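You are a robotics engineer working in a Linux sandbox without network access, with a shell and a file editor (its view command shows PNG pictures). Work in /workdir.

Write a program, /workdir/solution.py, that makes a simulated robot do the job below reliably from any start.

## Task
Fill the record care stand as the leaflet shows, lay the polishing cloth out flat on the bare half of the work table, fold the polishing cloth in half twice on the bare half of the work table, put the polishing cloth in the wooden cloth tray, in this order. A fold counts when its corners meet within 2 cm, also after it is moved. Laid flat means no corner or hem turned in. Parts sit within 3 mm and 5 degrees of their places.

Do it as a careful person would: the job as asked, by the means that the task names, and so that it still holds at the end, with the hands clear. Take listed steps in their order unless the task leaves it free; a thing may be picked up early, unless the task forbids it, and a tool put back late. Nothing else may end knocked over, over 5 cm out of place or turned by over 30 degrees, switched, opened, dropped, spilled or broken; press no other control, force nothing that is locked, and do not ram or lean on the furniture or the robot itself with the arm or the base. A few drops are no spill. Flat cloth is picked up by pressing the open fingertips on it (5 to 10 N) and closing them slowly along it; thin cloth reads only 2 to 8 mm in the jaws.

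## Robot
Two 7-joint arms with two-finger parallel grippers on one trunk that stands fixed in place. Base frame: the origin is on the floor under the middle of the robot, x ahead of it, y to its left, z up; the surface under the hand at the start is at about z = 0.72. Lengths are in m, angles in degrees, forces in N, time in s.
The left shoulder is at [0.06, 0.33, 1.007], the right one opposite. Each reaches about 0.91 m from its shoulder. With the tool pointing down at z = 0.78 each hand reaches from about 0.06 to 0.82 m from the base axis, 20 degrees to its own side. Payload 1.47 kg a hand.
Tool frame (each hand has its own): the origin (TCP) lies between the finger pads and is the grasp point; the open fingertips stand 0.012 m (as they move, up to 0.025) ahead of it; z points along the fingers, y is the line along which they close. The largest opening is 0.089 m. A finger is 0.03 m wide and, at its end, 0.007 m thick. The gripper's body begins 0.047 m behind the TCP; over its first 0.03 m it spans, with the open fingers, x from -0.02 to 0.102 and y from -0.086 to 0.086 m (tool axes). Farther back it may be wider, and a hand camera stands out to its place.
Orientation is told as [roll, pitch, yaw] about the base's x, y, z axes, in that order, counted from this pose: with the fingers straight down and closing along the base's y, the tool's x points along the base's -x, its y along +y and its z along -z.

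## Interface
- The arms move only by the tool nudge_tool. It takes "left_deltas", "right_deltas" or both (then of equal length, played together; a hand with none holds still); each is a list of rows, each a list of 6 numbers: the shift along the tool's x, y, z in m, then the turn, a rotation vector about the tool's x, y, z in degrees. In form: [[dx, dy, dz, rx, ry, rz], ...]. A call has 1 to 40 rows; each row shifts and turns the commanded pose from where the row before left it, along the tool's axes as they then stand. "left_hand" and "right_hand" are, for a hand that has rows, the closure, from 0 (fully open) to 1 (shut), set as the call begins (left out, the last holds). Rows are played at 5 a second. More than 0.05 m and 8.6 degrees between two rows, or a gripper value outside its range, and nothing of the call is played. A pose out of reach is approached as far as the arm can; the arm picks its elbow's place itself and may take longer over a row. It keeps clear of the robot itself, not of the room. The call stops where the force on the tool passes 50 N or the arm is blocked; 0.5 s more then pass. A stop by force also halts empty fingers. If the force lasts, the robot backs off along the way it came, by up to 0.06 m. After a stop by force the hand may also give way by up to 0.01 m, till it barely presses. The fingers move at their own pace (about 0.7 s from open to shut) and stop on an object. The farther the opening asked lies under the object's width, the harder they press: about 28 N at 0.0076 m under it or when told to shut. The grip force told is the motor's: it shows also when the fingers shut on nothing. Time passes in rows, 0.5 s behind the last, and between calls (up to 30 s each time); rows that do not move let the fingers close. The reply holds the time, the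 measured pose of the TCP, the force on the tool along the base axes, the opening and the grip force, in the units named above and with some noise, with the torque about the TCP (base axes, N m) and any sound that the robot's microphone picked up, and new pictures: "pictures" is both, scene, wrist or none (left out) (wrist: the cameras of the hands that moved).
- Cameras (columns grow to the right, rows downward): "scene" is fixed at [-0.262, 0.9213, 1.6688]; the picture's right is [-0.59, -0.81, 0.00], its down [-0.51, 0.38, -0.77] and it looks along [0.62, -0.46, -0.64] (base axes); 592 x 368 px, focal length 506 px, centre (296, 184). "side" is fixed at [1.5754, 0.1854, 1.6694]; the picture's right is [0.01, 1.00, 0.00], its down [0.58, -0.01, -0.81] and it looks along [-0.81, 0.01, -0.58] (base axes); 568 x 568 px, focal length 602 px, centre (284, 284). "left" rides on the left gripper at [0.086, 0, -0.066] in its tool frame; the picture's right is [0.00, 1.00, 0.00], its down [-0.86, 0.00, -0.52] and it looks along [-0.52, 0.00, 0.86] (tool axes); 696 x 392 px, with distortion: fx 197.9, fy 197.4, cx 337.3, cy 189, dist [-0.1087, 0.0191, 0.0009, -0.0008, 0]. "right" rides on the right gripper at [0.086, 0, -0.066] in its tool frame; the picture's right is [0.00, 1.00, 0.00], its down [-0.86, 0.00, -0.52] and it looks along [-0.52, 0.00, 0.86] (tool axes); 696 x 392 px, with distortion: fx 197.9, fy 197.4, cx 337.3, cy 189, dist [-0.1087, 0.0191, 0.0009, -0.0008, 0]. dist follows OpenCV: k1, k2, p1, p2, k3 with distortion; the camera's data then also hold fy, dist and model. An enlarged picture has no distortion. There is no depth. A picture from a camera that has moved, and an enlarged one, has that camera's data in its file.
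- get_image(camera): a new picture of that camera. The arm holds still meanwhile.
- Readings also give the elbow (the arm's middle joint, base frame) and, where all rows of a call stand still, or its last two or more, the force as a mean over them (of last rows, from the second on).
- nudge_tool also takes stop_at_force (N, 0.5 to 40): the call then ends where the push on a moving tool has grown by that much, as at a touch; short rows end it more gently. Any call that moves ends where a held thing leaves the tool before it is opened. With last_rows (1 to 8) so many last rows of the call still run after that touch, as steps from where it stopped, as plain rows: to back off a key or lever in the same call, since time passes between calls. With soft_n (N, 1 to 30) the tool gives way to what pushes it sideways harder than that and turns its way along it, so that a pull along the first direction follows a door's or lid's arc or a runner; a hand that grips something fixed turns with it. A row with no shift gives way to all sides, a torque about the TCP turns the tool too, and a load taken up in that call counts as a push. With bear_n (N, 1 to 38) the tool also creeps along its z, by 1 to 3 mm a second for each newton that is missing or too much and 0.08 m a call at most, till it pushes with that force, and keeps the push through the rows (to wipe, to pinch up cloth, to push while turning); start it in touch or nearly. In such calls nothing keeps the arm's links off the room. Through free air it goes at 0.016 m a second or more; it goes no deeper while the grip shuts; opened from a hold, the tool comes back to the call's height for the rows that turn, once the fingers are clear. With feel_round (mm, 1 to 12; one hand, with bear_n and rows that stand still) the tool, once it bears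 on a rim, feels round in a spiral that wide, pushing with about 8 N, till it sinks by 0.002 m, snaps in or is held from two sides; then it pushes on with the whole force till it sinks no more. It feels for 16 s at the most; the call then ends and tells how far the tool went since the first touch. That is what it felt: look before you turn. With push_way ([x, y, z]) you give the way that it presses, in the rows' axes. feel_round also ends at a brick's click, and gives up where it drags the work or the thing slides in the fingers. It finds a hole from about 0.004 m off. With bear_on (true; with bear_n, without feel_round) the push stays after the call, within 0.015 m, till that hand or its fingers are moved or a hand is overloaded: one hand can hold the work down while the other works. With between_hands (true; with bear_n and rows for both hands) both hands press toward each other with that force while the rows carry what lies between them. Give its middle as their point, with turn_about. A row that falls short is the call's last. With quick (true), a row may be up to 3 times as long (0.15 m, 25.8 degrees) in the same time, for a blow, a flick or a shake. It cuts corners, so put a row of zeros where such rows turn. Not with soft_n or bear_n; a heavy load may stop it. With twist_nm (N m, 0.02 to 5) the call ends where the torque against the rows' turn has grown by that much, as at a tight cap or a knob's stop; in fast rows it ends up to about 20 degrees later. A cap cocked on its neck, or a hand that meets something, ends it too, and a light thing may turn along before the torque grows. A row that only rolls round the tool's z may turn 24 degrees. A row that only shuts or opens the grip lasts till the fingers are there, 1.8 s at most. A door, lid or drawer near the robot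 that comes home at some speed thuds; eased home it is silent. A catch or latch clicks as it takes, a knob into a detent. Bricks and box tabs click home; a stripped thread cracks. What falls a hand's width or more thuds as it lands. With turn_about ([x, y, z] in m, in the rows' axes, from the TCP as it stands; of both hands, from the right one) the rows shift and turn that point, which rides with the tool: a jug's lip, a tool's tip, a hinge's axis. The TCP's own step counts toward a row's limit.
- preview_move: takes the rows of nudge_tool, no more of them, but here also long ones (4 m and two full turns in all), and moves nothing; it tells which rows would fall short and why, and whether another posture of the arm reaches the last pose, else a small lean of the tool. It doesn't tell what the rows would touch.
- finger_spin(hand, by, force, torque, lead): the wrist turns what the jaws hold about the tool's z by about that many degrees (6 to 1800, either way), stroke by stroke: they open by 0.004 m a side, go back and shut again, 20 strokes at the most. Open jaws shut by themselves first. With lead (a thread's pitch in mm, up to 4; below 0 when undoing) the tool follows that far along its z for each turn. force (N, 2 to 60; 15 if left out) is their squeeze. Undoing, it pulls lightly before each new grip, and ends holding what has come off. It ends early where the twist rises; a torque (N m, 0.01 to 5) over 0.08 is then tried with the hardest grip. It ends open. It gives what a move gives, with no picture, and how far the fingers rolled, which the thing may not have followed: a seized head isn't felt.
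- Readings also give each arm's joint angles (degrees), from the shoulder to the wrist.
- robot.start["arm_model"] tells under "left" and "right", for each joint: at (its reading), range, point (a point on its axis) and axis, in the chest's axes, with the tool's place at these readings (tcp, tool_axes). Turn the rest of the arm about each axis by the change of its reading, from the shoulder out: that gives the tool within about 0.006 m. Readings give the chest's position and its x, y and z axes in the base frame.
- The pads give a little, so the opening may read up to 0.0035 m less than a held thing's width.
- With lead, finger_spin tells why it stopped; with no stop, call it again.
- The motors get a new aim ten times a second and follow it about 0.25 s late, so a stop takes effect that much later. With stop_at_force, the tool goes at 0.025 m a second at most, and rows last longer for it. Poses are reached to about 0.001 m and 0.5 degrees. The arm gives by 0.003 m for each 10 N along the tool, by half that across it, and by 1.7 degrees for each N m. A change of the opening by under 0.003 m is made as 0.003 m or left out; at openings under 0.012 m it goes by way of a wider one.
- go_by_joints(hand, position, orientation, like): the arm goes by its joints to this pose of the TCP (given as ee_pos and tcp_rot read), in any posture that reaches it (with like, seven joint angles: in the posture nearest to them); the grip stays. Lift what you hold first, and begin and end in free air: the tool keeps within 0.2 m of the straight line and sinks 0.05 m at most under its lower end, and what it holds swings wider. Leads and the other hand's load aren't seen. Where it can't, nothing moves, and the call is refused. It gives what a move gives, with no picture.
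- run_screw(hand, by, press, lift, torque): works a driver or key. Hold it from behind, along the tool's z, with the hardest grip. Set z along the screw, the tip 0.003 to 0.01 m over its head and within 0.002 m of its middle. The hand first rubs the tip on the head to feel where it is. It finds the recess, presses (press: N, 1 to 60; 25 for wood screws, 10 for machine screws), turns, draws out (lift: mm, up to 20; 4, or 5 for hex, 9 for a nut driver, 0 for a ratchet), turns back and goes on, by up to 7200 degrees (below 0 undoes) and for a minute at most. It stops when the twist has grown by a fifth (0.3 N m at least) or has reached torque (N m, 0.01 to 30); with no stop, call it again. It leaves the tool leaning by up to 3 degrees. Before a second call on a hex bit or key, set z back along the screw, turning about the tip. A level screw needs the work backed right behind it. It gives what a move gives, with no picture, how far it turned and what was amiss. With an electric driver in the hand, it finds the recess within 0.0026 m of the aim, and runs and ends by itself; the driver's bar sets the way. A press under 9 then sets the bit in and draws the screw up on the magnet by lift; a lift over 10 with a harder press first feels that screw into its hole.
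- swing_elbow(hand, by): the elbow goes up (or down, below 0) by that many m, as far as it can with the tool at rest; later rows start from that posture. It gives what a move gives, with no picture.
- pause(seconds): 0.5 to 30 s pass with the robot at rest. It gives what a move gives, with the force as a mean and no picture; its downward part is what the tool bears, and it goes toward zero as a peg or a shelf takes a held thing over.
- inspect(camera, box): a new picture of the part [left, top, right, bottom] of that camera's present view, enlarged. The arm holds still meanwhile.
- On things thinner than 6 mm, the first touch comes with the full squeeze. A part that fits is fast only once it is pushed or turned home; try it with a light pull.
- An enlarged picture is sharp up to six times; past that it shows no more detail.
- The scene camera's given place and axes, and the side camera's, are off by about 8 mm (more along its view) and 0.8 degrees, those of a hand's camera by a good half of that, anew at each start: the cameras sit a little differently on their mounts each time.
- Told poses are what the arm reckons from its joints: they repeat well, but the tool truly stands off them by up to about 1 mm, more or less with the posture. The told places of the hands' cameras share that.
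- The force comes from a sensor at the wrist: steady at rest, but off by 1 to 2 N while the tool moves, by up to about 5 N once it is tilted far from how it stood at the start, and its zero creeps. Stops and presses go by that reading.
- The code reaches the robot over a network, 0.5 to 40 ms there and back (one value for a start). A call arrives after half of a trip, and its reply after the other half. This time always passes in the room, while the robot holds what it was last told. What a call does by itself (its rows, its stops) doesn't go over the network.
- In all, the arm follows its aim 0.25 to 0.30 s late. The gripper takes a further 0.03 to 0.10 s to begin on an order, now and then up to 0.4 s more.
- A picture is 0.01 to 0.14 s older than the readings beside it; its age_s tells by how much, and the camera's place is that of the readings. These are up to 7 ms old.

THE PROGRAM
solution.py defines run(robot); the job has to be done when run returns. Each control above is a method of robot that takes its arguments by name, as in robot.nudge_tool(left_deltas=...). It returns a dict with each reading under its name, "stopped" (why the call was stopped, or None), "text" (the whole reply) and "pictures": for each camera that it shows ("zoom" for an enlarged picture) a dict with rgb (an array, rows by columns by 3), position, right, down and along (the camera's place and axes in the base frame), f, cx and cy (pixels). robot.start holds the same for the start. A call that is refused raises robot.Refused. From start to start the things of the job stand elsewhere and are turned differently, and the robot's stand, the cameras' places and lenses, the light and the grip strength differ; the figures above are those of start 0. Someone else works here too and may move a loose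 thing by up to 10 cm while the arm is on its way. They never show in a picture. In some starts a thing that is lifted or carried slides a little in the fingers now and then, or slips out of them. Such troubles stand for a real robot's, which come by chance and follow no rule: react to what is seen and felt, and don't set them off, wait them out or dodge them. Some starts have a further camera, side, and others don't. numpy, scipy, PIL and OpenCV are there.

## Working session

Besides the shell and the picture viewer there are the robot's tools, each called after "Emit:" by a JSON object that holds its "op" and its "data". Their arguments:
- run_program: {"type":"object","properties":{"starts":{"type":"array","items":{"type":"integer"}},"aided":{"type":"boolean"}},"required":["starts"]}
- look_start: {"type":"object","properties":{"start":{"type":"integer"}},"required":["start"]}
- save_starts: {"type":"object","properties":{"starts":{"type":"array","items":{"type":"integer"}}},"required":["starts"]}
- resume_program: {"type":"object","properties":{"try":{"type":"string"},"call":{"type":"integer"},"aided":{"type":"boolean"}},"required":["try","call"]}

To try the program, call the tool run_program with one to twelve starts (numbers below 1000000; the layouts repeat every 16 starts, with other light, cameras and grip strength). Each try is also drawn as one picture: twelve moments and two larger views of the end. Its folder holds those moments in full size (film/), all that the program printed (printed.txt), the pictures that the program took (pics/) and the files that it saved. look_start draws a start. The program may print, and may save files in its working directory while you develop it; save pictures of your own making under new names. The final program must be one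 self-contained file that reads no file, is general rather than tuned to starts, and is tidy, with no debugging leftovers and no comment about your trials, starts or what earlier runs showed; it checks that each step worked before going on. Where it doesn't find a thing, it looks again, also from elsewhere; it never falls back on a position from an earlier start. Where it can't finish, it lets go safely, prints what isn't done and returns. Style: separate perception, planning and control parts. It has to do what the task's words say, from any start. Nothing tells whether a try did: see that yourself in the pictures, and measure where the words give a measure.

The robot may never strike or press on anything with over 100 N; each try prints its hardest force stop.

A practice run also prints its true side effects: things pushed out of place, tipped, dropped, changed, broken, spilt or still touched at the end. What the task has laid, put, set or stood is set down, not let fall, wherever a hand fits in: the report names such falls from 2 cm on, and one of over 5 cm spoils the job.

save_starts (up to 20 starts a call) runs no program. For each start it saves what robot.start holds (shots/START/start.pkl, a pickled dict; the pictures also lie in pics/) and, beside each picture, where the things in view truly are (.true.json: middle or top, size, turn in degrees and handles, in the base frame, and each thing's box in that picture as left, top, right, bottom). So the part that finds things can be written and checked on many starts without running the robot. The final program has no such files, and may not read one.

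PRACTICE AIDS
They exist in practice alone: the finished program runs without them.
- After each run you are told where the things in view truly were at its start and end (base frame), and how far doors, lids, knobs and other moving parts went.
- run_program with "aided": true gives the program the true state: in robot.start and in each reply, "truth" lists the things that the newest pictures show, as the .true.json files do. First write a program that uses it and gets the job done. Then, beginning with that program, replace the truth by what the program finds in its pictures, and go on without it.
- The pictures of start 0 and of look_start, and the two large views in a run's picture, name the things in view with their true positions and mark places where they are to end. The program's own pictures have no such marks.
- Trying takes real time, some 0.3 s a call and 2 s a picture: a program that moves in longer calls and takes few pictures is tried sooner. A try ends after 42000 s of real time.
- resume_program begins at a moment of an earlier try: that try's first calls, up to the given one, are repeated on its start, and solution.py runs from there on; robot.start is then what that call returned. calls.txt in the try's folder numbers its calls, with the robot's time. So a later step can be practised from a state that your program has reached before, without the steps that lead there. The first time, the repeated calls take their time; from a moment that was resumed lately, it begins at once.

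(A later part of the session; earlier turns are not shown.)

```bash
cd /workdir && cat src/i_cloth.py
```

```text
# ======================================================================================
# The job, steps 2 to 4: the cloth
# ======================================================================================

RESTING = {"left": Pose([0.34, 0.58, 1.05], tool_axes(0, 0, 80)), "right": Pose([0.36, -0.36, 1.05], tool_axes(0, 0, -50))}
BENCH_LOOKS = (([0.07, 0.0, 0.42], 0), ([0.20, 0.10, 0.33], 25), ([0.03, 0.14, 0.44], 10))
BENCH_MIDDLE = np.array([0.18, 0.0, 0.0])
BOTH = ("left", "right")
ROUNDS = 12


class Bench:
    """The bare strip of table between the board and the tray, and the hands' moves over it. Places are given
    in its frame: from the middle of its near edge, x into the table, y to the left, z up from the top."""

    def __init__(self, rig, board):
        self.rig = rig
        self.board = board
        self.frame = Pose(at_height(board.world([-0.2, -0.33, 0]), TABLE_Z), board.axes)
        self.tray = None
        self.width = 0.0
        self.holding = set()
        self.free_torques = {}

    def survey(self):
        """Finds the table's edge and the tray, and centres the frame between the tray and the board."""
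        for eye, yaw in BENCH_LOOKS:
            self.bring_camera(eye, [0.12, 0, 0], yaw)
            view = self.rig.look("left", self.frame.world([[x, y, 0] for x in (-0.08, 0.3) for y in (-0.5, 0.25)]))
            edge = find_table_edge(view, self.board)
            self.tray = edge and find_tray(view, edge)
            if self.tray:
                right, left = edge.local(self.tray.skin(0.05))[:, 1].max(), edge.local(self.board.skin(0.05))[:, 1].min()
                self.frame, self.width = edge.carrying(Pose([0, (left + right) / 2, 0])), left - right
                return
        raise Unfinished("the table's edge and the wooden cloth tray weren't found")

    def tray_lane(self):
        """The tray's middle, with x pointing from the bare strip into the tray."""
        tray = self.frame.relative(self.tray)
        return Pose(tray.at, about_up(wrapped(heading(tray.axes[:, 0]), 90) - 90))

    # ---- looking ----

    def bring_camera(self, eye, target, yaw):
        pose = look_pose("left", self.frame.world(eye), self.frame.world(target), heading(self.frame.axes[:, 0]) + yaw)
        self.travel({"left": pose}, 0.16, {"left": 0.0})

    def view(self, look, middle):
        """A view of the table about a middle, from one of the BENCH_LOOKS or from part of the way toward that middle."""
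        eye, yaw = BENCH_LOOKS[look]
        self.bring_camera(eye + 0.45 * middle * LEFTWARD, middle + AHEAD * 0.02, yaw)
        return self.rig.look("left", self.frame.world(middle + [[x, y, 0] for x in (-0.21, 0.2) for y in (-0.27, 0.27)]))

    def follow_tray(self):
        """Brings the tray's place up to date."""
        view = self.rig.look("left", around(self.tray.at, 0.22))
        tray = fit_tray(view, self.tray) or find_tray(view, self.frame)
        if tray is None:
            self.survey()
        else:
            self.tray = tray

    def is_bare(self, point):
        """Whether the fingers have room on the table at a point."""
        return point[0] > 0.01 and min(body.distance(self.frame.world([point + UP * 0.003]))[0] for body in (self.tray, self.board)) > 0.03

    # ---- moving ----

    def move(self, paths, *pace, **options):
        stopped = self.rig.move(paths, *pace, **options)
        if stopped:
            raise Setback(stopped)

    def tip(self, side):
        return self.frame.local(fingertips(self.rig.pose(side), self.rig.gap(side)))

    def travel(self, goals, height, gaps=None):
        """Takes hands to their goals, with the TCP at least so high over the table on the way."""
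        paths = {}
        for side, goal in goals.items():
            ends = [within_reach(side, Pose(at_height(pose.at, max(pose.at[2], TABLE_Z + height)), pose.axes))
                    for pose in (self.rig.pose(side), goal)]
            paths[side] = [ends[0], *between(side, *ends), goal]
        longest = max(map(len, paths.values()))
        self.move({side: [path[round(k * (len(path) - 1) / (longest - 1))] for k in range(longest)] for side, path in paths.items()},
                  0.22, gaps, 1)

    def rest(self, *sides):
        self.travel({side: RESTING[side] for side in sides}, 0.2)

    def lead(self, tracks, speed, stances=(), **options):
        """Leads the fingertips of each hand along its track, in its stance or else with the yaw that it has."""
        def axes(side, point):
            return self.frame.axes @ stance_axes(side, stances[side]) if side in stances else upright(side, self.rig.pose(side), point)

        return self.rig.move({side: [tip_pose(side, point, axes(side, point)) for point in self.frame.world(track)]
                              for side, track in tracks.items()}, speed, **options)

    def carry(self, tracks, speed, stances=(), **options):
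        """Leads hands that hold the cloth, and makes sure that they still do."""
        stopped = self.lead(tracks, speed, stances, **options)
        if stopped:
            raise Setback(stopped)
        self.check_hold()

    def check_hold(self):
        if any(self.rig.gap(side) < 0.0011 for side in self.holding):
            raise Setback("the fingers don't hold the cloth")

    def hover(self, poses, gap, clear=0.004, outline=None):
        """Brings the fingertips down to just over each hand's pose, making sure that the cloth still has its outline."""
        over = {side: pose.shifted(UP * 0.035) for side, pose in poses.items()}
        if len(poses) == 2:
            room = max(0.26 - apart(*(pose.at for pose in poses.values())), 0) / 2 * self.frame.axes[:, 1]
            over = {side: pose.shifted(SIDES[side] * room) for side, pose in over.items()}
        self.travel(over, 0.09, dict.fromkeys(poses, gap))
        if outline and outline.disagreement(self.rig.look(next(iter(poses)))) > 0.001:
            raise Setback("the cloth has been moved")
        self.move({side: [pose.shifted(UP * 0.03)] for side, pose in poses.items()}, 0.07, rest=0)
        self.lower(poses, clear)

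    def lower(self, poses, clear=0.004):
        """Lowers hands to just over their poses, and notes the torques that they feel in free air."""
        self.move({side: [pose.shifted(UP * clear)] for side, pose in poses.items()}, 0.07)
        self.free_torques.update({side: self.rig.torque(side) for side in poses})

    def touch(self, poses, gap, force, clear=0.004):
        """Brings the fingertips down at each hand's pose till they bear on the cloth."""
        self.hover(poses, gap, clear)
        self.bear(list(poses), force)

    def bear(self, sides, force):
        for _ in range(4):
            self.rig.hold(sides, 2, bear_n=force)
            if all(self.rig.force(side)[2] > 0.5 * force for side in sides):
                return
        raise Setback("the fingertips don't bear on the cloth")

    def imbalance(self, side):
        """The torque by which one fingertip bears more than the other."""
        return (self.rig.torque(side) - self.free_torques[side])[0]

    def level(self, sides, force, gap=None):
        """Rolls hands that bear on the cloth so that both fingertips press alike, while the fingers go to the opening gap."""
        rows = {side: [[0.0, 0.0, 0.0, float(np.clip(3.0 * self.imbalance(side), -0.7, 0.7)), 0.0, 0.0], [0.0] * 6, [0.0] * 6] for side in sides}
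        self.rig.play(rows, None if gap is None else dict.fromkeys(sides, gap), bear_n=force)

    def bear_evenly(self, sides, force):
        self.bear(sides, force)
        for _ in range(3):
            if max(abs(self.imbalance(side)) / self.rig.gap(side) for side in sides) < 0.15 * force:
                break
            self.level(sides, force)

    def gather(self, sides, opening, force=PINCH_FORCE):
        """Presses the open fingertips on the cloth and shuts them along it, step by step."""
        self.holding.update(sides)
        self.bear_evenly(sides, force)
        for gap in (*np.arange(opening - 0.008, 0.02, -0.008), 0.0):
            self.level(sides, force, gap)
        self.check_hold()

    def pinch(self, poses, opening, clear=0.004, outline=None, force=PINCH_FORCE):
        """Pinches the cloth up at each hand's pose and lifts it a little."""
        self.hover(poses, opening, clear, outline)
        self.gather(list(poses), opening, force)
        self.move({side: [self.rig.pose(side).shifted(UP * 0.025)] for side in poses}, 0.08, rest=0)
        self.check_hold()

    def open(self, sides, gap):
        self.rig.hold(sides, 2, gap)
        self.holding.difference_update(sides)

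    def let_go(self, sides, gap=0.04, sweep=(0, 0, 0)):
        """Opens the fingers where they are, sweeps them aside and lifts them out of the cloth."""
        self.open(sides, gap)
        paths = {}
        for side in sides:
            pose = self.rig.pose(side)
            tip = fingertips(pose) + self.frame.axes @ sweep
            paths[side] = [tip_pose(side, tip, pose.axes), tip_pose(side, tip + UP * 0.06, upright(side, pose, tip))]
        self.move(paths, 0.1, rest=0)

    def put_down(self):
        """Lays whatever the hands hold on the strip, and lets go of it there."""
        if self.holding:
            middle = np.mean([self.tip(side) for side in self.holding], axis=0)
            if middle[2] < 0.04 and middle[0] > 0.03 and abs(middle[1]) < 0.2:
                track = np.array([at_height(middle, 0.012)])
            else:
                track = np.array([at_height(middle, max(middle[2], 0.06)), [0.27, 0, 0.06], [0.27, 0, 0.025]])
            self.lead({side: track + at_height(self.tip(side) - middle, 0) for side in self.holding}, 0.12, rest=1)
            self.let_go(list(self.holding))

    def press(self, points):
        """Presses each hand's shut fingers on the cloth at its point."""
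        self.touch({side: press_pose(side, self.frame, np.array(point)) for side, point in points.items()}, 0.0, 4)

    def slide(self, points):
        """Slides each hand that presses on the cloth to its point."""
        self.move({side: [press_pose(side, self.frame, np.array(point))] for side, point in points.items()}, 0.07, rest=1, bear_n=4)

    def lift_off(self, sides):
        self.move({side: [within_reach(side, self.rig.pose(side).shifted(UP * 0.05))] for side in sides}, 0.15, rest=0)

    def shift_cloth(self, start, goal):
        """Presses the left hand's open fingers on the cloth and slides and turns it from one pose to another."""
        turn = wrapped(heading(goal.axes[:, 0]) - heading(start.axes[:, 0]))
        shift = self.frame.world(goal.at) - self.frame.world(start.at)
        pose = pinch_pose("left", self.frame.world(start.at), heading(self.frame.carrying(start).axes[:, 1]), 0.08, 110 - turn / 2)
        if pose is None:
            raise Setback("the cloth is out of reach")
        self.touch({"left": pose}, 0.08, 5)
        pose = self.rig.pose("left")
        self.rig.move({"left": [Pose(pose.at + shift, about_up(turn) @ pose.axes)]}, 0.07, rest=1, bear_n=5)
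        self.lift_off(["left"])


class ClothWork:
    """Lays the cloth flat, folds it twice and puts it in the tray."""

    def __init__(self, rig, bench):
        self.rig = rig
        self.bench = bench
        self.folds = 0
        self.crease = 0.0
        self.is_put = False
        self.remedies = []
        self.setbacks = 0

    def observe(self, looks=(0,), middle=BENCH_MIDDLE):
        if "right" not in self.bench.holding:
            self.bench.rest("right")
        views = [self.bench.view(look, middle) for look in looks]
        return Outline(views, self.bench.frame, middle + UP * (0.0015 + 0.0025 * self.folds))

    def find_cloth(self):
        """The cloth's outline, on the bare strip or in the tray, from one place after another."""
        middles = [BENCH_MIDDLE, at_height(self.bench.tray_lane().at, TRAY_FLOOR)]
        for look in range(len(BENCH_LOOKS)):
            for middle in middles[::-1] if self.is_put else middles:
                outline = self.observe((look,), middle)
                if outline.area > 0.005:
                    return outline
        raise Unfinished("the polishing cloth isn't to be seen")

    def carry_both(self, track, span, speed, stance=None, step=0.0):
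        """Leads both hands along a track, so far apart along the bench's y, and the right one higher by step."""
        self.bench.carry({"left": np.array(track) + [0, span / 2, 0], "right": np.array(track) + [0, -span / 2, step]},
                         speed, dict.fromkeys(BOTH, stance) if stance else ())

    def span(self):
        return apart(self.bench.tip("left"), self.bench.tip("right"))

    def midway(self):
        return (self.bench.tip("left") + self.bench.tip("right")) / 2

    # ---- laying flat ----

    def draw_out(self, outline):
        """Lifts the cloth, by a corner if it shows one, and lays it out toward the tray in a long shape. The right hand keeps hold."""
        bench = self.bench
        choices = [(grip_pose("right", bench.frame.carrying(grip), opening), opening, -outline.gap(grip.at)[0])
                   for grip, opening in first_grips(outline, bench.tray_lane()) if bench.is_bare(grip.at)]
        choices = [choice for choice in choices if choice[0] is not None]
        if not choices:
            raise Setback("the cloth is out of reach")
        pose, opening, depth = choices[self.setbacks % len(choices)]
        bench.rest("left")
        bench.pinch({"right": pose}, opening, 0.03 if depth > 0.03 else 0.007)
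        bench.carry({"right": [bench.tip("right") + UP * 0.08, [0.14, 0.06, 0.40], [0.14, 0.08, 0.40], [0.14, 0.02, 0.34],
                               [0.15, -0.2, 0.1], [0.15, -0.31, 0.05]]}, 0.17)

    def spread_by(self, grip):
        """Takes a grip with the left hand, stretches the cloth between both hands and combs it over the table's edge.
        The right hand keeps hold."""
        bench, grip = self.bench, self.bench.frame.carrying(grip)
        pose = grip_pose("left", grip, CREASE_OPENING, wrist_turn("left", grip.carrying(Pose(np.zeros(3), stance_axes("left", WIDE)))))
        if pose is None:
            raise Setback("the cloth is out of reach")
        bench.pinch({"left": pose}, CREASE_OPENING, 0.005, force=7)
        self.peek('second')
        span = self.span() - 0.005
        bench.carry({side: [at_height(bench.tip(side), 0.1), [0.1, sign * span / 2, 0.33]] for side, sign in SIDES.items()},
                    0.17, {"left": WIDE})
        bench.lead({side: [[0.1, sign * 0.17, 0.33]] for side, sign in SIDES.items()}, 0.05, rest=0, stop_at_force=2.5)
        bench.check_hold()
        self.carry_both([[-0.05, 0, 0.33], [-0.05, 0, 0.2], [0.04, 0, 0.08], [0.14, 0, 0.04], [0.29, 0, 0.03], [0.3, 0, 0.015]],
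                        self.span() - 0.006, 0.17)
        bench.let_go(["left"])

    def spread(self, outline):
        """Opens the cloth out till its near hem lies open from corner to corner."""
        self.draw_out(self.observe((0, 1), outline.middle))
        outline = self.observe()
        grip = side_grip(outline, self.bench.tip("right"))
        self.note(outline, grip)
        if grip is None:
            raise Setback("the cloth shows no second place to take it by")
        for _ in range(3):
            self.spread_by(grip)
            outline = self.observe()
            grip = None if open_hem(outline, 180, 0.295) else next_grip(outline, self.bench.tip("right"))
            self.note(outline, grip)
            if grip is None:
                break
        self.bench.let_go(["right"])

    def comb_out(self, pinches):
        """Lifts the cloth by a hem and combs it over the table's edge, which opens the opposite hem."""
        self.bench.pinch(pinches, CREASE_OPENING)
        self.carry_both([at_height(self.midway(), 0.06), [0.1, 0, 0.26], [-0.05, 0, 0.26], [-0.05, 0, 0.15], [0.04, 0, 0.06],
                         [0.27, 0, 0.025], [0.285, 0, 0.015]], self.span() - 0.002, 0.15, WIDE)
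        self.bench.let_go(BOTH)

    def lay_by_near_hem(self, pinches):
        """Lifts the cloth by its near hem and lays it down toward the robot till that hem hangs over the table's edge.
        One hand after the other lets go and presses on the far part, and then both draw the hem back over the edge."""
        bench = self.bench
        bench.pinch(pinches, CREASE_OPENING)
        span = self.span() - 0.002
        self.carry_both([self.midway() + [0.01, 0, 0.03], [0.2, 0, 0.2], [0.28, 0, 0.25], [0.315, 0, 0.25]], span, 0.15, WIDE)
        self.carry_both([[0.31, 0, 0.232], [0.27, 0, 0.222], [0.23, 0, 0.207], [0.19, 0, 0.18], [0.08, 0, 0.075], [0.02, 0, 0.05],
                         [-0.022, 0, 0.046], [-0.02, 0, 0.02], [-0.014, 0, 0.008]], span, 0.12, WIDE)
        for side, sign in SIDES.items():
            bench.let_go([side], 0.03, [-0.012, 0, 0])
            bench.press({side: [0.15, sign * 0.13, 0]})
        bench.slide({side: [0.255, sign * 0.13, 0] for side, sign in SIDES.items()})
        bench.lift_off(BOTH)

    def pull_in(self, outline):
        """Slides cloth that hangs over the table's edge onto the table."""
        start = outline.centre + AHEAD * 0.04
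        self.bench.press({"left": start})
        self.bench.slide({"left": [start[0] + np.clip(0.33 - outline.points[:, 0].max(), 0.02, 0.08), 0, 0]})
        self.bench.lift_off(["left"])

    def smooth(self, outline, square):
        """Slides the near hem over the table's edge, which opens what is tucked under there. Then one hand after
        the other goes to a far corner, and both draw these corners apart and pull the cloth back by them."""
        bench, points = self.bench, square.local(outline.points)
        near = points[:, 0].min()
        slid = Pose([-0.055 - near, 0, 0])
        holds = {side: [near + 0.085, sign * 0.13, 0] for side, sign in SIDES.items()}
        bench.press({side: square.world(hold) for side, hold in holds.items()})
        bench.slide({side: slid.world(hold) for side, hold in holds.items()})
        corners = {side: slid.world(points[(points @ [1, sign, 0]).argmax()] - [0.012, sign * 0.002, 0]) for side, sign in SIDES.items()}
        for side in BOTH:
            bench.press({side: corners[side]})
        self.peek('corners')
        for pull in (0, 0.322 - max(corner[0] for corner in corners.values())):
            bench.slide({side: [corners[side][0] + pull, sign * (HALF + 0.001), 0] for side, sign in SIDES.items()})
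        bench.lift_off(BOTH)

    def flatten(self, outline, square):
        """Applies the remedy that the outline calls for, or a more thorough one where that has just been tried."""
        wrong = faults(outline, square)
        near, far = (hem_pinches(self.bench.frame, outline, facing) for facing in (180, 0))
        is_square = outline.area > 0.87 * CLOTH_SIDE ** 2 and abs(heading(square.axes[:, 0])) < 12 and wrong[1:3].max() < 0.026
        done = self.remedies
        if outline.points[:, 0].min() < 0.001 and done[-1:] != ["pull"]:
            done.append("pull")
            self.pull_in(outline)
        elif is_square and "smooth" not in done[-2:]:
            done.append("smooth")
            self.smooth(outline, square)
        elif near and done.count("near") <= done.count("comb"):
            self.lay_by_near_hem(near)
            done.append("near")
        elif (near or far) and done.count("comb") < 2:
            self.comb_out(far if far and (not near or wrong[[0, 3]].max() > wrong[1:3].max()) else near)
            done.append("comb")
        else:
            done.clear()
            self.spread(outline)

    # ---- folding ----

    def fold_first(self, outline, square):
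        """Lifts the cloth by its middle line, so that it hangs in half, and combs it over the table's edge as it lays it down."""
        bench = self.bench
        pinches = paired_pinches(bench.frame, square, CLOTH_SIDE)
        if not pinches:
            self.shift(square, Pose([HALF + 0.015, 0, 0]))
            return
        bench.pinch(pinches, CREASE_OPENING, outline=outline)
        span = self.span() - 0.001
        self.carry_both([at_height(self.midway(), 0.06), at_height(self.midway(), 0.16), [-0.04, 0, 0.16]], span, 0.15, WIDE)
        self.carry_both([[-0.04, 0, 0.06], [0.0, 0, 0.03], [0.05, 0, 0.012], [0.16, 0, 0.005]], span, 0.12, WIDE)
        bench.open(BOTH, 0.018)
        self.folds, self.crease = 1, 0.0
        self.carry_both([[0.165, 0, 0.014], [0.183, 0, 0.012], [0.191, 0, 0.0015]], span, 0.06, WIDE)
        bench.lift_off(BOTH)

    def fold_second(self, outline, strip):
        """Folds the strip in the same way. The right hand goes first and raises a ridge beside the first crease,
        so that the left hand can gather both layers under that ridge beside the hems."""
        bench = self.bench
        line = bench.frame.carrying(strip).carrying(Pose(np.zeros(3), about_up(90)))
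        ridge, gathering = close_pinch("right", line, CREASE_OPENING), close_pinch("left", line, GATHER_OPENING)
        bench.hover({"left": gathering.shifted(UP * 0.016), "right": ridge}, CREASE_OPENING, outline=outline)
        bench.gather(["right"], CREASE_OPENING)
        self.peek('ridge')
        drift = line.axes[:, 0] * line.local(fingertips(self.rig.pose("right")))[0]
        bench.move({"right": [ridge.shifted(drift + UP * 0.025)], "left": [gathering.shifted(drift + UP * 0.02)]}, 0.06, {"left": GATHER_OPENING})
        bench.lower({"left": gathering.shifted(drift)})
        bench.gather(["left"], GATHER_OPENING, 6)
        self.peek('pinched')
        span, middle, lane = self.span() - 0.001, at_height(self.midway(), 0), self.midway() * LEFTWARD
        self.carry_both([middle + UP * 0.06, middle + UP * 0.15, lane + [-0.04, 0, 0.15]], span, 0.15, CLOSE, 0.0165)
        self.peek('hang')
        self.carry_both(lane + [[-0.04, 0, 0.05], [0.0, 0, 0.025], [0.05, 0, 0.008], [0.15, 0, 0.004]], span, 0.12, CLOSE, 0.0165)
        bench.open(BOTH, 0.018)
        self.folds, self.crease = 2, 0.0
        self.carry_both([self.midway() + UP * 0.06], span, 0.15, CLOSE)
        self.carry_both([self.midway() + UP * 0.04], 0.28, 0.2, CLOSE)

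    def shift(self, pose, goal):
        self.bench.shift_cloth(pose, goal)
        self.crease = heading(goal.axes[:, 0])

    # ---- putting away ----

    def put_away(self, outline, packet):
        """Takes the folded cloth by its last crease and draws it over the rim into the tray."""
        bench, tray = self.bench, self.bench.tray_lane()
        bench.rest("left")
        bench.hover({"right": bench.frame.carrying(crease_pinch(packet))}, EDGE_OPENING, 0.005, outline)
        bench.bear(["right"], 5)
        bench.holding.add("right")
        for gap in (EDGE_OPENING - 0.012, 0.0):
            self.rig.hold(["right"], 2, gap, bear_n=5)
        self.peek('taken')
        if not 0.0013 < self.rig.gap("right") < 0.008:
            bench.let_go(["right"], EDGE_OPENING)
            raise Setback("the fingers haven't taken the crease")
        rim, end, stance = -TRAY_ROOM / 2, HALF / 2 - 0.014, 90 - heading(tray.axes[:, 0])
        track = [[rim - 0.015, 0, 0.045], [rim + 0.03, 0, 0.045], [0, 0, 0.03], [end - 0.003, 0, 0.018], [end, 0, 0.012]]
        bench.carry({"right": [bench.tip("right") + 0.012 * packet.axes[:, 0] + UP * 0.025, *tray.world(track)]}, 0.08, {"right": stance})
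        self.is_put = True
        bench.let_go(["right"], 0.024)

    # ---- the order of things ----

    def take_next_step(self):
        """Looks how the cloth lies and takes the step that is due. Returns whether all is done."""
        outline = self.find_cloth()
        self.report(outline)
        if self.folds == 2:
            self.bench.follow_tray()
            if lies_in_tray(outline, self.bench.tray_lane()):
                return True
        folded = find_folded(outline, self.folds, self.crease) if self.folds and not self.is_put else None
        if folded is None:
            self.folds, self.is_put = 0, False
            square = fit_oblong(outline, SIZES[0])
            if faults(outline, square).max() < FLAT_WITHIN:
                self.fold_first(outline, square)
            else:
                self.flatten(outline, square)
        elif self.folds == 1:
            goal = Pose([HALF + 0.018, -0.04, 0], about_up(-90))
            if lies_at(folded, goal, 0.015, 4):
                self.fold_second(outline, folded)
            else:
                self.shift(folded, goal)
        else:
            goal = self.bench.tray_lane().carrying(Pose([-(TRAY_ROOM + HALF) / 2 - 0.04, 0, 0]))
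            if lies_at(folded, goal, 0.015, 6):
                self.put_away(outline, folded)
            else:
                self.shift(folded, goal)
        return False

    def finish(self):
        trouble = "the cloth doesn't come to lie as it should"
        for _ in range(ROUNDS):
            try:
                if self.take_next_step():
                    return
                self.setbacks = 0
            except Setback as setback:
                trouble = str(setback)
                self.setbacks += 1
                self.bench.put_down()
        raise Unfinished(trouble)
```

```bash
cd /workdir && cat src/a_head.py src/g_control.py src/e_plan.py src/d_cloth.py src/z_run.py
```

```text
"""Fill the record care stand, then lay the polishing cloth flat, fold it twice and put it in its tray.

The file has five parts: geometry, what is known of the things, perception, planning and control,
followed by the steps of the job. Lengths are in m and angles in degrees unless a comment says otherwise.
"""

import itertools
from dataclasses import dataclass

import cv2
import numpy as np
from scipy import ndimage
from scipy.spatial.transform import Rotation

# ======================================================================================
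# Control: moving the hands and taking pictures
# ======================================================================================

class Setback(Exception):
    """A step didn't work, but may work when it is tried again."""


class Unfinished(Exception):
    """The job can't be carried on."""


class Rig:
    """The robot, with its latest readings. Poses are in the base frame."""

    def __init__(self, robot):
        self.robot = robot
        self.readings = dict(robot.start)
        self.lenses = robot.start["pictures"]
        self.cameras = {name: Camera() for name in self.lenses}

    def call(self, control, **arguments):
        reply = getattr(self.robot, control)(**arguments)
        self.readings.update(reply)
        return reply

    def pose(self, side):
        return Pose(self.readings[f"{side}_ee_pos"], tool_axes(*self.readings[f"{side}_tcp_rot"]))

    def gap(self, side):
        return self.readings[f"{side}_finger_gap"]

    def force(self, side):
        return np.array(self.readings[f"{side}_wrist_force"])

    def torque(self, side):
        """The torque on the tool, about its own axes."""
        return np.array(self.readings[f"{side}_wrist_torque"]) @ self.pose(side).axes

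    def move(self, paths, speed=0.2, gaps=None, rest=2, **options):
        """Moves each hand of paths through its waypoints (as many for each), starting and ending gently.
        gaps are openings to take as the move begins. Returns why the move was stopped, or None."""
        tracks = {side: [self.pose(side), *path] for side, path in paths.items()}
        legs = np.max([[max(np.linalg.norm(b.at - a.at) * 5 / speed, np.linalg.norm(a.turn_to(b)) / 7.5) + 1e-6
                        for a, b in zip(track, track[1:])] for track in tracks.values()], axis=0)
        marks = np.r_[0, np.cumsum(legs)]
        count = int(np.ceil(marks[-1])) + (2 if marks[-1] > 1 else 0)
        paces = np.minimum(np.minimum(np.arange(count) + 1, count - np.arange(count)) / 3, 1)
        places = np.interp(np.cumsum(paces) / paces.sum() * marks[-1], marks, np.arange(len(marks)))
        rows = {}
        for side, track in tracks.items():
            legs_reached = np.minimum(places.astype(int), len(track) - 2)
            poses = [track[0], *(track[leg].toward(track[leg + 1], place - leg) for leg, place in zip(legs_reached, places))]
            rows[side] = [[*map(float, a.local(b.at)), *map(float, a.turn_to(b))] for a, b in zip(poses, poses[1:])]
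        stopped = self.play({side: rows[side] + [[0.0] * 6] * rest for side in rows}, gaps, **options)
        if not stopped and any(np.linalg.norm(self.pose(side).at - path[-1].at) > 0.02 for side, path in paths.items()):
            return "the arm fell short of its goal"
        return stopped

    def play(self, rows, gaps=None, **options):
        closures = {f"{side}_hand": float(np.clip(1 - gap / WIDEST_GAP, 0, 1)) for side, gap in (gaps or {}).items()}
        for first in range(0, len(next(iter(rows.values()))), 40):
            deltas = {f"{side}_deltas": side_rows[first:first + 40] for side, side_rows in rows.items()}
            stopped = self.call("nudge_tool", **deltas, **closures, **options)["stopped"]
            if stopped:
                return stopped
            closures = {}
        return None

    def hold(self, sides, rows=2, gap=None, **options):
        """Keeps the hands still for some rows, while their fingers go to the opening gap if one is given."""
        return self.play({side: [[0.0] * 6] * rows for side in sides}, None if gap is None else dict.fromkeys(sides, gap), **options)

    def settle(self, side, goal):
        """Takes out what is left sideways between the hand and a goal that it has nearly reached."""
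        for _ in range(3):
            if apart(self.pose(side).at, goal.at) < 0.0006:
                break
            self.move({side: [goal]}, speed=0.05, rest=1)

    def take_posture(self, side, position, yaw):
        """Goes by the joints to a pose in free air, with the elbow up and the last joint on its outer side."""
        joints = [0, 0, 0, 90, 0, 90, -135]
        self.call("go_by_joints", hand=side, position=position, orientation=[0, 0, yaw], like=joints)

    def look(self, name, points=None):
        """A view from a camera, enlarged to the given points, or of all that it sees."""
        lens = self.lenses[name]
        size = np.array(lens["rgb"].shape[1::-1])
        low, high = np.zeros(2), size
        if points is not None:
            camera = (self.pose(name).carrying(HAND_CAMERA) if name in SIDES
                      else Pose(lens["position"], np.c_[lens["right"], lens["down"], lens["along"]]))
            seen = camera.local(points)
            pixels = seen[:, :2] / np.maximum(seen[:, 2:], 0.02)
            squared = np.minimum((pixels ** 2).sum(axis=1, keepdims=True), 4.0)
            k1, k2 = lens.get("dist", (0, 0))[:2]
            pixels = np.clip(pixels * (1 + k1 * squared + k2 * squared ** 2) * lens["f"] + [lens["cx"], lens["cy"]], 0, size)
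            half = size / 2 * np.clip((np.ptp(pixels, axis=0) / size).max(), 0.17, 1.0)
            middle = np.clip((pixels.min(axis=0) + pixels.max(axis=0)) / 2, half, size - half)
            low, high = middle - half, middle + half
        picture = self.call("inspect", camera=name, box=[int(round(edge)) for edge in (*low, *high)])["pictures"]["zoom"]
        hands = [Body(hand_shape(self.gap(side), side != name), self.pose(side).at, self.pose(side).axes) for side in SIDES]
        return View(picture, self.cameras[name], hands)
# ======================================================================================
# Planning: what the arms reach, how to take a part and which way to go
# ======================================================================================

ARM_LENGTH = 0.638
WRIST_LENGTH = 0.247


def stretch(side, pose):
    """How far the arm has to stretch from its shoulder for a pose of the tool."""
    along = pose.axes[:, 2]
    wrist = pose.at - WRIST_LENGTH * along - SHOULDERS[side]
    return float(np.hypot(wrist @ along, np.linalg.norm(np.cross(wrist, along)) - 0.076))


def tool_yaw(axes):
    return heading(axes[:, 1]) - 90.0


def wrist_turn(side, pose):
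    """The tool's yaw, counted outward from the line of the arm. The last joint's stop lies at zero."""
    return (SIDES[side] * (tool_yaw(pose.axes) - heading(pose.at - SHOULDERS[side])) + 20.0) % 360.0 - 20.0


def reachable(side, pose, most_turn=215):
    return stretch(side, pose) < ARM_LENGTH and 12 <= wrist_turn(side, pose) <= most_turn


def is_cramped(side, pose):
    """Whether the wrist is so near the shoulder that the elbow is at its stop."""
    return np.linalg.norm(pose.at - WRIST_LENGTH * pose.axes[:, 2] - SHOULDERS[side]) < 0.215


def within_reach(side, pose):
    """The pose, with the fingers leaning away from the shoulder, or toward it, as much as the arm needs to get there."""
    hinge = np.cross(unit(at_height(pose.at - SHOULDERS[side], 0)), UP) * (-1 if is_cramped(side, pose) else 1)
    for lean in range(0, 61):
        leaned = Pose(pose.at, turned(hinge * np.radians(lean)) @ pose.axes)
        if stretch(side, leaned) < ARM_LENGTH - 0.004 and not is_cramped(side, leaned):
            break
    return leaned


def yaw_for(side, point, turn):
    """The tool's yaw that has the wrist turned by so much at a point."""
    return heading(point - SHOULDERS[side]) + SIDES[side] * turn


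def look_pose(side, eye, target, yaw):
    """A pose of the tool that has its camera at eye, and target in the part of the picture that the gripper leaves free."""
    ahead = np.degrees(np.arctan2((target - eye) @ about_up(yaw)[:, 0], eye[2] - target[2]))
    axes = tool_axes(0, np.clip(14.0 - ahead, -30, 15), yaw)
    return within_reach(side, Pose(eye - axes @ HAND_CAMERA.at, axes))


def clearances(points, obstacles):
    """The least distance of the points from each obstacle."""
    return np.array([obstacle.distance(points).min() for obstacle in obstacles])


def between(side, start, goal, spacing=0.03):
    """Poses from start (left out) to goal, along which the wrist doesn't pass its stop."""
    swing = SIDES[side] * (wrist_turn(side, goal) - wrist_turn(side, start))
    swing += wrapped(heading(goal.at - SHOULDERS[side]) - heading(start.at - SHOULDERS[side]))
    unswung = Pose(goal.at, about_up(-swing) @ goal.axes)
    count = 1 + int(max(np.linalg.norm(goal.at - start.at) / spacing, abs(swing) / 15))
    poses = [(share, start.toward(unswung, share)) for share in np.linspace(0, 1, count + 1)[1:]]
    return [Pose(pose.at, about_up(share * swing) @ pose.axes) for share, pose in poses]


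def route(side, start, goal, skin, obstacles, margin):
    """Waypoints up, across and down, as low as keeps the skin (points in the tool's frame) off the obstacles."""
    for floor in np.arange(min(start.at[2], goal.at[2]), 1.1, 0.008):
        ends = [Pose(at_height(pose.at, max(pose.at[2], floor)), pose.axes) for pose in (start, goal)]
        across = [ends[0], *between(side, *ends)]
        if all(clearances(pose.world(skin), obstacles).min() > margin for pose in across):
            break
    return [*across, goal]


@dataclass
class Grasp:
    """pose is the tool's pose relative to the part; width is the part's width between the fingers."""
    pose: Pose
    width: float

    @property
    def opening(self):
        return self.width + 0.014

    @property
    def release(self):
        return self.width + 0.006


def grasp_choices(part):
    """All the ways to take an upright part from above, each with a cost for being less sure."""
    for rank, (width, height) in enumerate(part.holds):
        for pitch in (0, -4, -8, -12, -16, -20, -25, 8, 16):
            lean = np.radians(abs(pitch))
            for yaw in range(0, 360, 6) if part.is_round else (90, 270):
                axes = tool_axes(0, pitch, yaw)
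                for shift in part.shifts or (0.0,):
                    pad = np.array([0, shift, height + 0.016 * np.sin(lean) + 0.005 * np.cos(lean)])
                    at = pad - axes[:, 2] * (fingertip_reach(width) - 0.005)
                    yield Grasp(Pose(at, axes), width), 4 * rank + 0.4 * abs(pitch) + 150 * abs(shift)


def plan_grasp(side, part, origin, destination, obstacles):
    """The grasp that leaves the hand the most room both where the part is and where it goes, or None."""
    skins, best, least = {}, None, np.inf
    wanted = np.array([0.003 if obstacle.shape is STAND else 0.011 for obstacle in obstacles])
    choices = [(grasp, cost + 0.02 * abs(wrist_turn(side, destination.carrying(grasp.pose)) - 45))
               for grasp, cost in grasp_choices(part)]
    for grasp, cost in sorted(choices, key=lambda choice: choice[1]):
        if cost >= least:
            break
        ends = [origin.carrying(grasp.pose), destination.carrying(grasp.pose)]
        if not all(reachable(side, end.shifted(UP * rise)) for end in ends for rise in (0, 0.05)):
            continue
        if grasp.width not in skins:
            skins[grasp.width] = [hand_shape(gap).skin(0.009) for gap in (grasp.opening, grasp.release)]
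        rooms = np.array([clearances(np.vstack([end.world(skin), end.world(skin) + UP * 0.025]), obstacles)
                          for end, skin in zip(ends, skins[grasp.width])])
        cost += (0.3 * (1000 * np.maximum(wanted - rooms, 0)) ** 2).sum()
        if rooms.min() > -0.001 and cost < least:
            best, least = grasp, cost
    return best
# ======================================================================================
# Perception: the table's edge, the tray and the cloth
# ======================================================================================

def find_table_edge(view, board):
    """A frame on the table's near edge beside the board, with its x into the table, or None."""
    plan = Plan(Pose(at_height(board.world([-0.15, -0.3, 0]), TABLE_Z), board.axes), 0.3, 0.002)
    wood = plan.of(view, 2 * view.tones[..., 0] - view.tones[..., 2])
    known = ndimage.binary_erosion(plan.known(view), iterations=3)
    rise = known * ndimage.gaussian_filter(wood, (1, 2), order=(1, 0))
    rows, columns = np.arange(len(rise)), np.flatnonzero(known.sum(axis=0) > 60)[::3]
    if len(columns) < 30:
        return None
    slopes = np.arange(-0.3, 0.301, 0.01)
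    lines = np.round(rows[:, None, None] + slopes[:, None] * (columns - len(rise) // 2)).astype(int)
    merits = np.percentile(rise[np.clip(lines, 0, len(rise) - 1), columns], 40, axis=-1)
    if merits.max() < 0.03:
        return None
    near = np.clip(lines[np.unravel_index(merits.argmax(), merits.shape)] + np.arange(-2, 3)[:, None], 0, len(rise) - 1)
    weights = np.maximum(rise[near, columns], 0) ** 2
    points = plan.cells[near, columns]
    slope, offset = np.polyfit(points[..., 1].ravel(), points[..., 0].ravel(), 1, w=np.sqrt(weights).ravel())
    return plan.frame.carrying(Pose([offset, 0, 0], about_up(-np.degrees(np.arctan(slope)))))


def fit_tray(view, guess):
    """The tray as the view shows it near a guess, or None."""
    guesses = [Body(TRAY, guess.at, guess.axes @ about_up(turn)) for turn in range(-5, 6)]
    return locate([view], guesses, 0.014, (), 0.35)


def find_tray(view, edge):
    """The tray, as a dark square on the table, or None."""
    plan = Plan(edge.carrying(Pose([0.42, -0.25, 0.012])), 0.5, 0.005)
    redness = view.tones[..., 0] - 1.5 * view.tones[..., 1]
    pose = find_pattern(view, redness, plan, lambda deep, wide, _: (deep < 0.113) & (wide < 0.113))
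    return pose and fit_tray(view, pose)


def yellowness(view):
    """How yellow each pixel is, in a measure by which wood and all greys are alike."""
    red, green, blue = np.moveaxis(np.log(cv2.GaussianBlur(view.rgb, (0, 0), 1.0) + 4.0), -1, 0)
    return (green - blue) + 2 * (green - red)


class Outline:
    """What all the views show as covered by the cloth, about some middle and at its height, in the bench's frame."""

    def __init__(self, views, bench, middle):
        self.middle = at_height(middle, 0)
        self.plan = Plan(bench.carrying(Pose(middle)), 0.42, 0.0012)
        seen, bare, self.least_tint = False, False, np.inf
        for view in views:
            tint, known = self.plan.of(view, yellowness(view)), self.plan.known(view)
            if known.any():
                self.least_tint = np.percentile(tint[known], 25) + 0.22
                seen, bare = seen | known, bare | (known & (tint < self.least_tint))
        covered = np.broadcast_to(seen & ~bare, self.plan.cells.shape[:2]).astype(np.uint8)
        covered = cv2.morphologyEx(covered, cv2.MORPH_CLOSE, np.ones((3, 3), np.uint8))
        contours = cv2.findContours(covered, cv2.RETR_EXTERNAL, cv2.CHAIN_APPROX_NONE)[0]
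        contour = max(contours, key=cv2.contourArea, default=np.zeros((1, 1, 2), np.int32))
        inside = cv2.drawContours(np.zeros_like(covered), [contour], 0, 1, cv2.FILLED)
        self.area = float(inside.sum()) * self.plan.step ** 2
        self.centre = self.middle + (self.plan.cells[inside > 0].mean(axis=0) if self.area else 0)
        self.gaps = self.plan.step * (cv2.distanceTransform(1 - inside, cv2.DIST_L2, 5) - cv2.distanceTransform(inside, cv2.DIST_L2, 5))
        self.points = self.evenly_spaced(self.middle + self.plan.cells[contour[:, 0, 1], contour[:, 0, 0]])
        ahead = np.roll(self.points, -5, axis=0) - np.roll(self.points, 5, axis=0)
        self.normals = unit(np.cross(ahead, UP))
        if ((self.points - self.centre) * self.normals).sum() < 0:
            self.points, self.normals = self.points[::-1], -self.normals[::-1]

    @staticmethod
    def evenly_spaced(points):
        """Points 1 mm apart along a closed line."""
        points = ndimage.gaussian_filter1d(points, 1.0, axis=0, mode="wrap")
        lengths = np.r_[0, np.cumsum(np.linalg.norm(np.diff(points, axis=0), axis=1))]
        return np.c_[tuple(np.interp(np.arange(0, lengths[-1] + 1e-4, 0.001), lengths, values) for values in points.T)]

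    def gap(self, points):
        """How far each point lies outside the outline; below zero inside it."""
        cells = (np.atleast_2d(points) - self.middle - self.plan.cells[0, 0]) / self.plan.step
        return ndimage.map_coordinates(self.gaps, cells[:, :2].T, order=1, mode="nearest")

    def disagreement(self, view, margin=0.015):
        """The area that a later view shows as covered in a band outside the outline, or as bare well inside it."""
        covered = self.plan.of(view, yellowness(view)) > self.least_tint
        wrong = self.plan.known(view) & np.where(covered, np.abs(self.gaps - 2 * margin) < margin, self.gaps < -margin)
        return float(ndimage.binary_opening(wrong, iterations=3).sum()) * self.plan.step ** 2

    def spikes(self, arm=25):
        """The outline's outward corners, the sharpest first: each as its place, the way inward and its angle."""
        before, after = (unit(np.roll(self.points, shift, axis=0) - self.points) for shift in (arm, -arm))
        angles = np.degrees(np.arctan2(np.cross(after, before)[:, 2], (after * before).sum(axis=1))) % 360
        sharpest = np.flatnonzero((angles == ndimage.minimum_filter1d(angles, 2 * arm + 1, mode="wrap")) & (angles < 140))
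        return [(self.points[k], unit(before[k] + after[k]), angles[k]) for k in sharpest[np.argsort(angles[sharpest])]]

    def corners(self, arm=70, tip=20):
        """The outline's square corners that have straight sides, each as a frame with x and y along those sides."""
        found = []
        for point, _, _ in self.spikes():
            run = np.roll(self.points, -np.linalg.norm(self.points - point, axis=1).argmin(), axis=0)
            after, before = run[tip:arm], run[-arm:-tip]
            if len(run) < 4 * arm:
                break
            axes = about_up(heading(unit(after[-1] - after[0]) + np.cross(unit(before[0] - before[-1]), UP)))
            across = [(before @ axes)[:, 0], (after @ axes)[:, 1]]
            corner = Pose(axes @ [across[0].mean(), across[1].mean(), 0], axes)
            if max(map(np.ptp, across)) < 0.008 and apart(corner.at, point) < 0.02:
                found.append(corner)
        return found


def fit_oblong(outline, size, facing=0.0):
    """The pose of an oblong of this size (along its x and y) that has as much of the outline on its sides as can be.
    Its x lies within 45 degrees of the heading facing."""
    half, best, most = np.array(size) / 2, None, -np.inf
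    places = np.arange(-0.1, 0.1001, 0.002)[:, None]
    for yaw in facing + np.arange(-45, 45, 1.5):
        axes = about_up(yaw)
        points, normals = (outline.points[::4] - outline.centre) @ axes, outline.normals[::4] @ axes
        shift, merit = np.zeros(3), 0.0
        for k in (0, 1):
            facing = np.where(np.abs(normals[:, k]) > 0.96, np.sign(normals[:, k]), np.nan)
            merits = (np.abs(points[:, k] - places - facing * half[k]) < 0.004).sum(axis=1)
            merits = merits - 0.5 * (np.abs(points[:, k] - places) > half[k] + 0.008).sum(axis=1)
            shift[k], merit = places[merits.argmax(), 0], merit + merits.max()
        if merit > most:
            best, most = Pose(outline.centre + axes @ shift, axes), merit

    def residuals(change):
        pose = best.carrying(Pose([*change[:2], 0], about_up(change[2])))
        misses = np.abs(pose.local(outline.points)[:, :2]) - half
        return misses.max(axis=1), np.ones(len(misses))

    for scale in (0.003, 0.002):
        change = solve(lambda change: (residuals(change)[0] / scale, residuals(change)[1]), np.array([0.005, 0.005, 2.0]), 1.0)
        best = best.carrying(Pose([*change[:2], 0], about_up(change[2])))
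    return best
def run(robot):
    rig = Rig(robot)
    rig.move({"right": [RESTING["right"]]})
    rig.take_posture("left", *PARKED["left"])
    stand = StandWork(rig)
    stand.fill()
    bench = Bench(rig, stand.board)
    bench.survey()
    ClothWork(rig, bench).finish()
    bench.rest(*BOTH)
```

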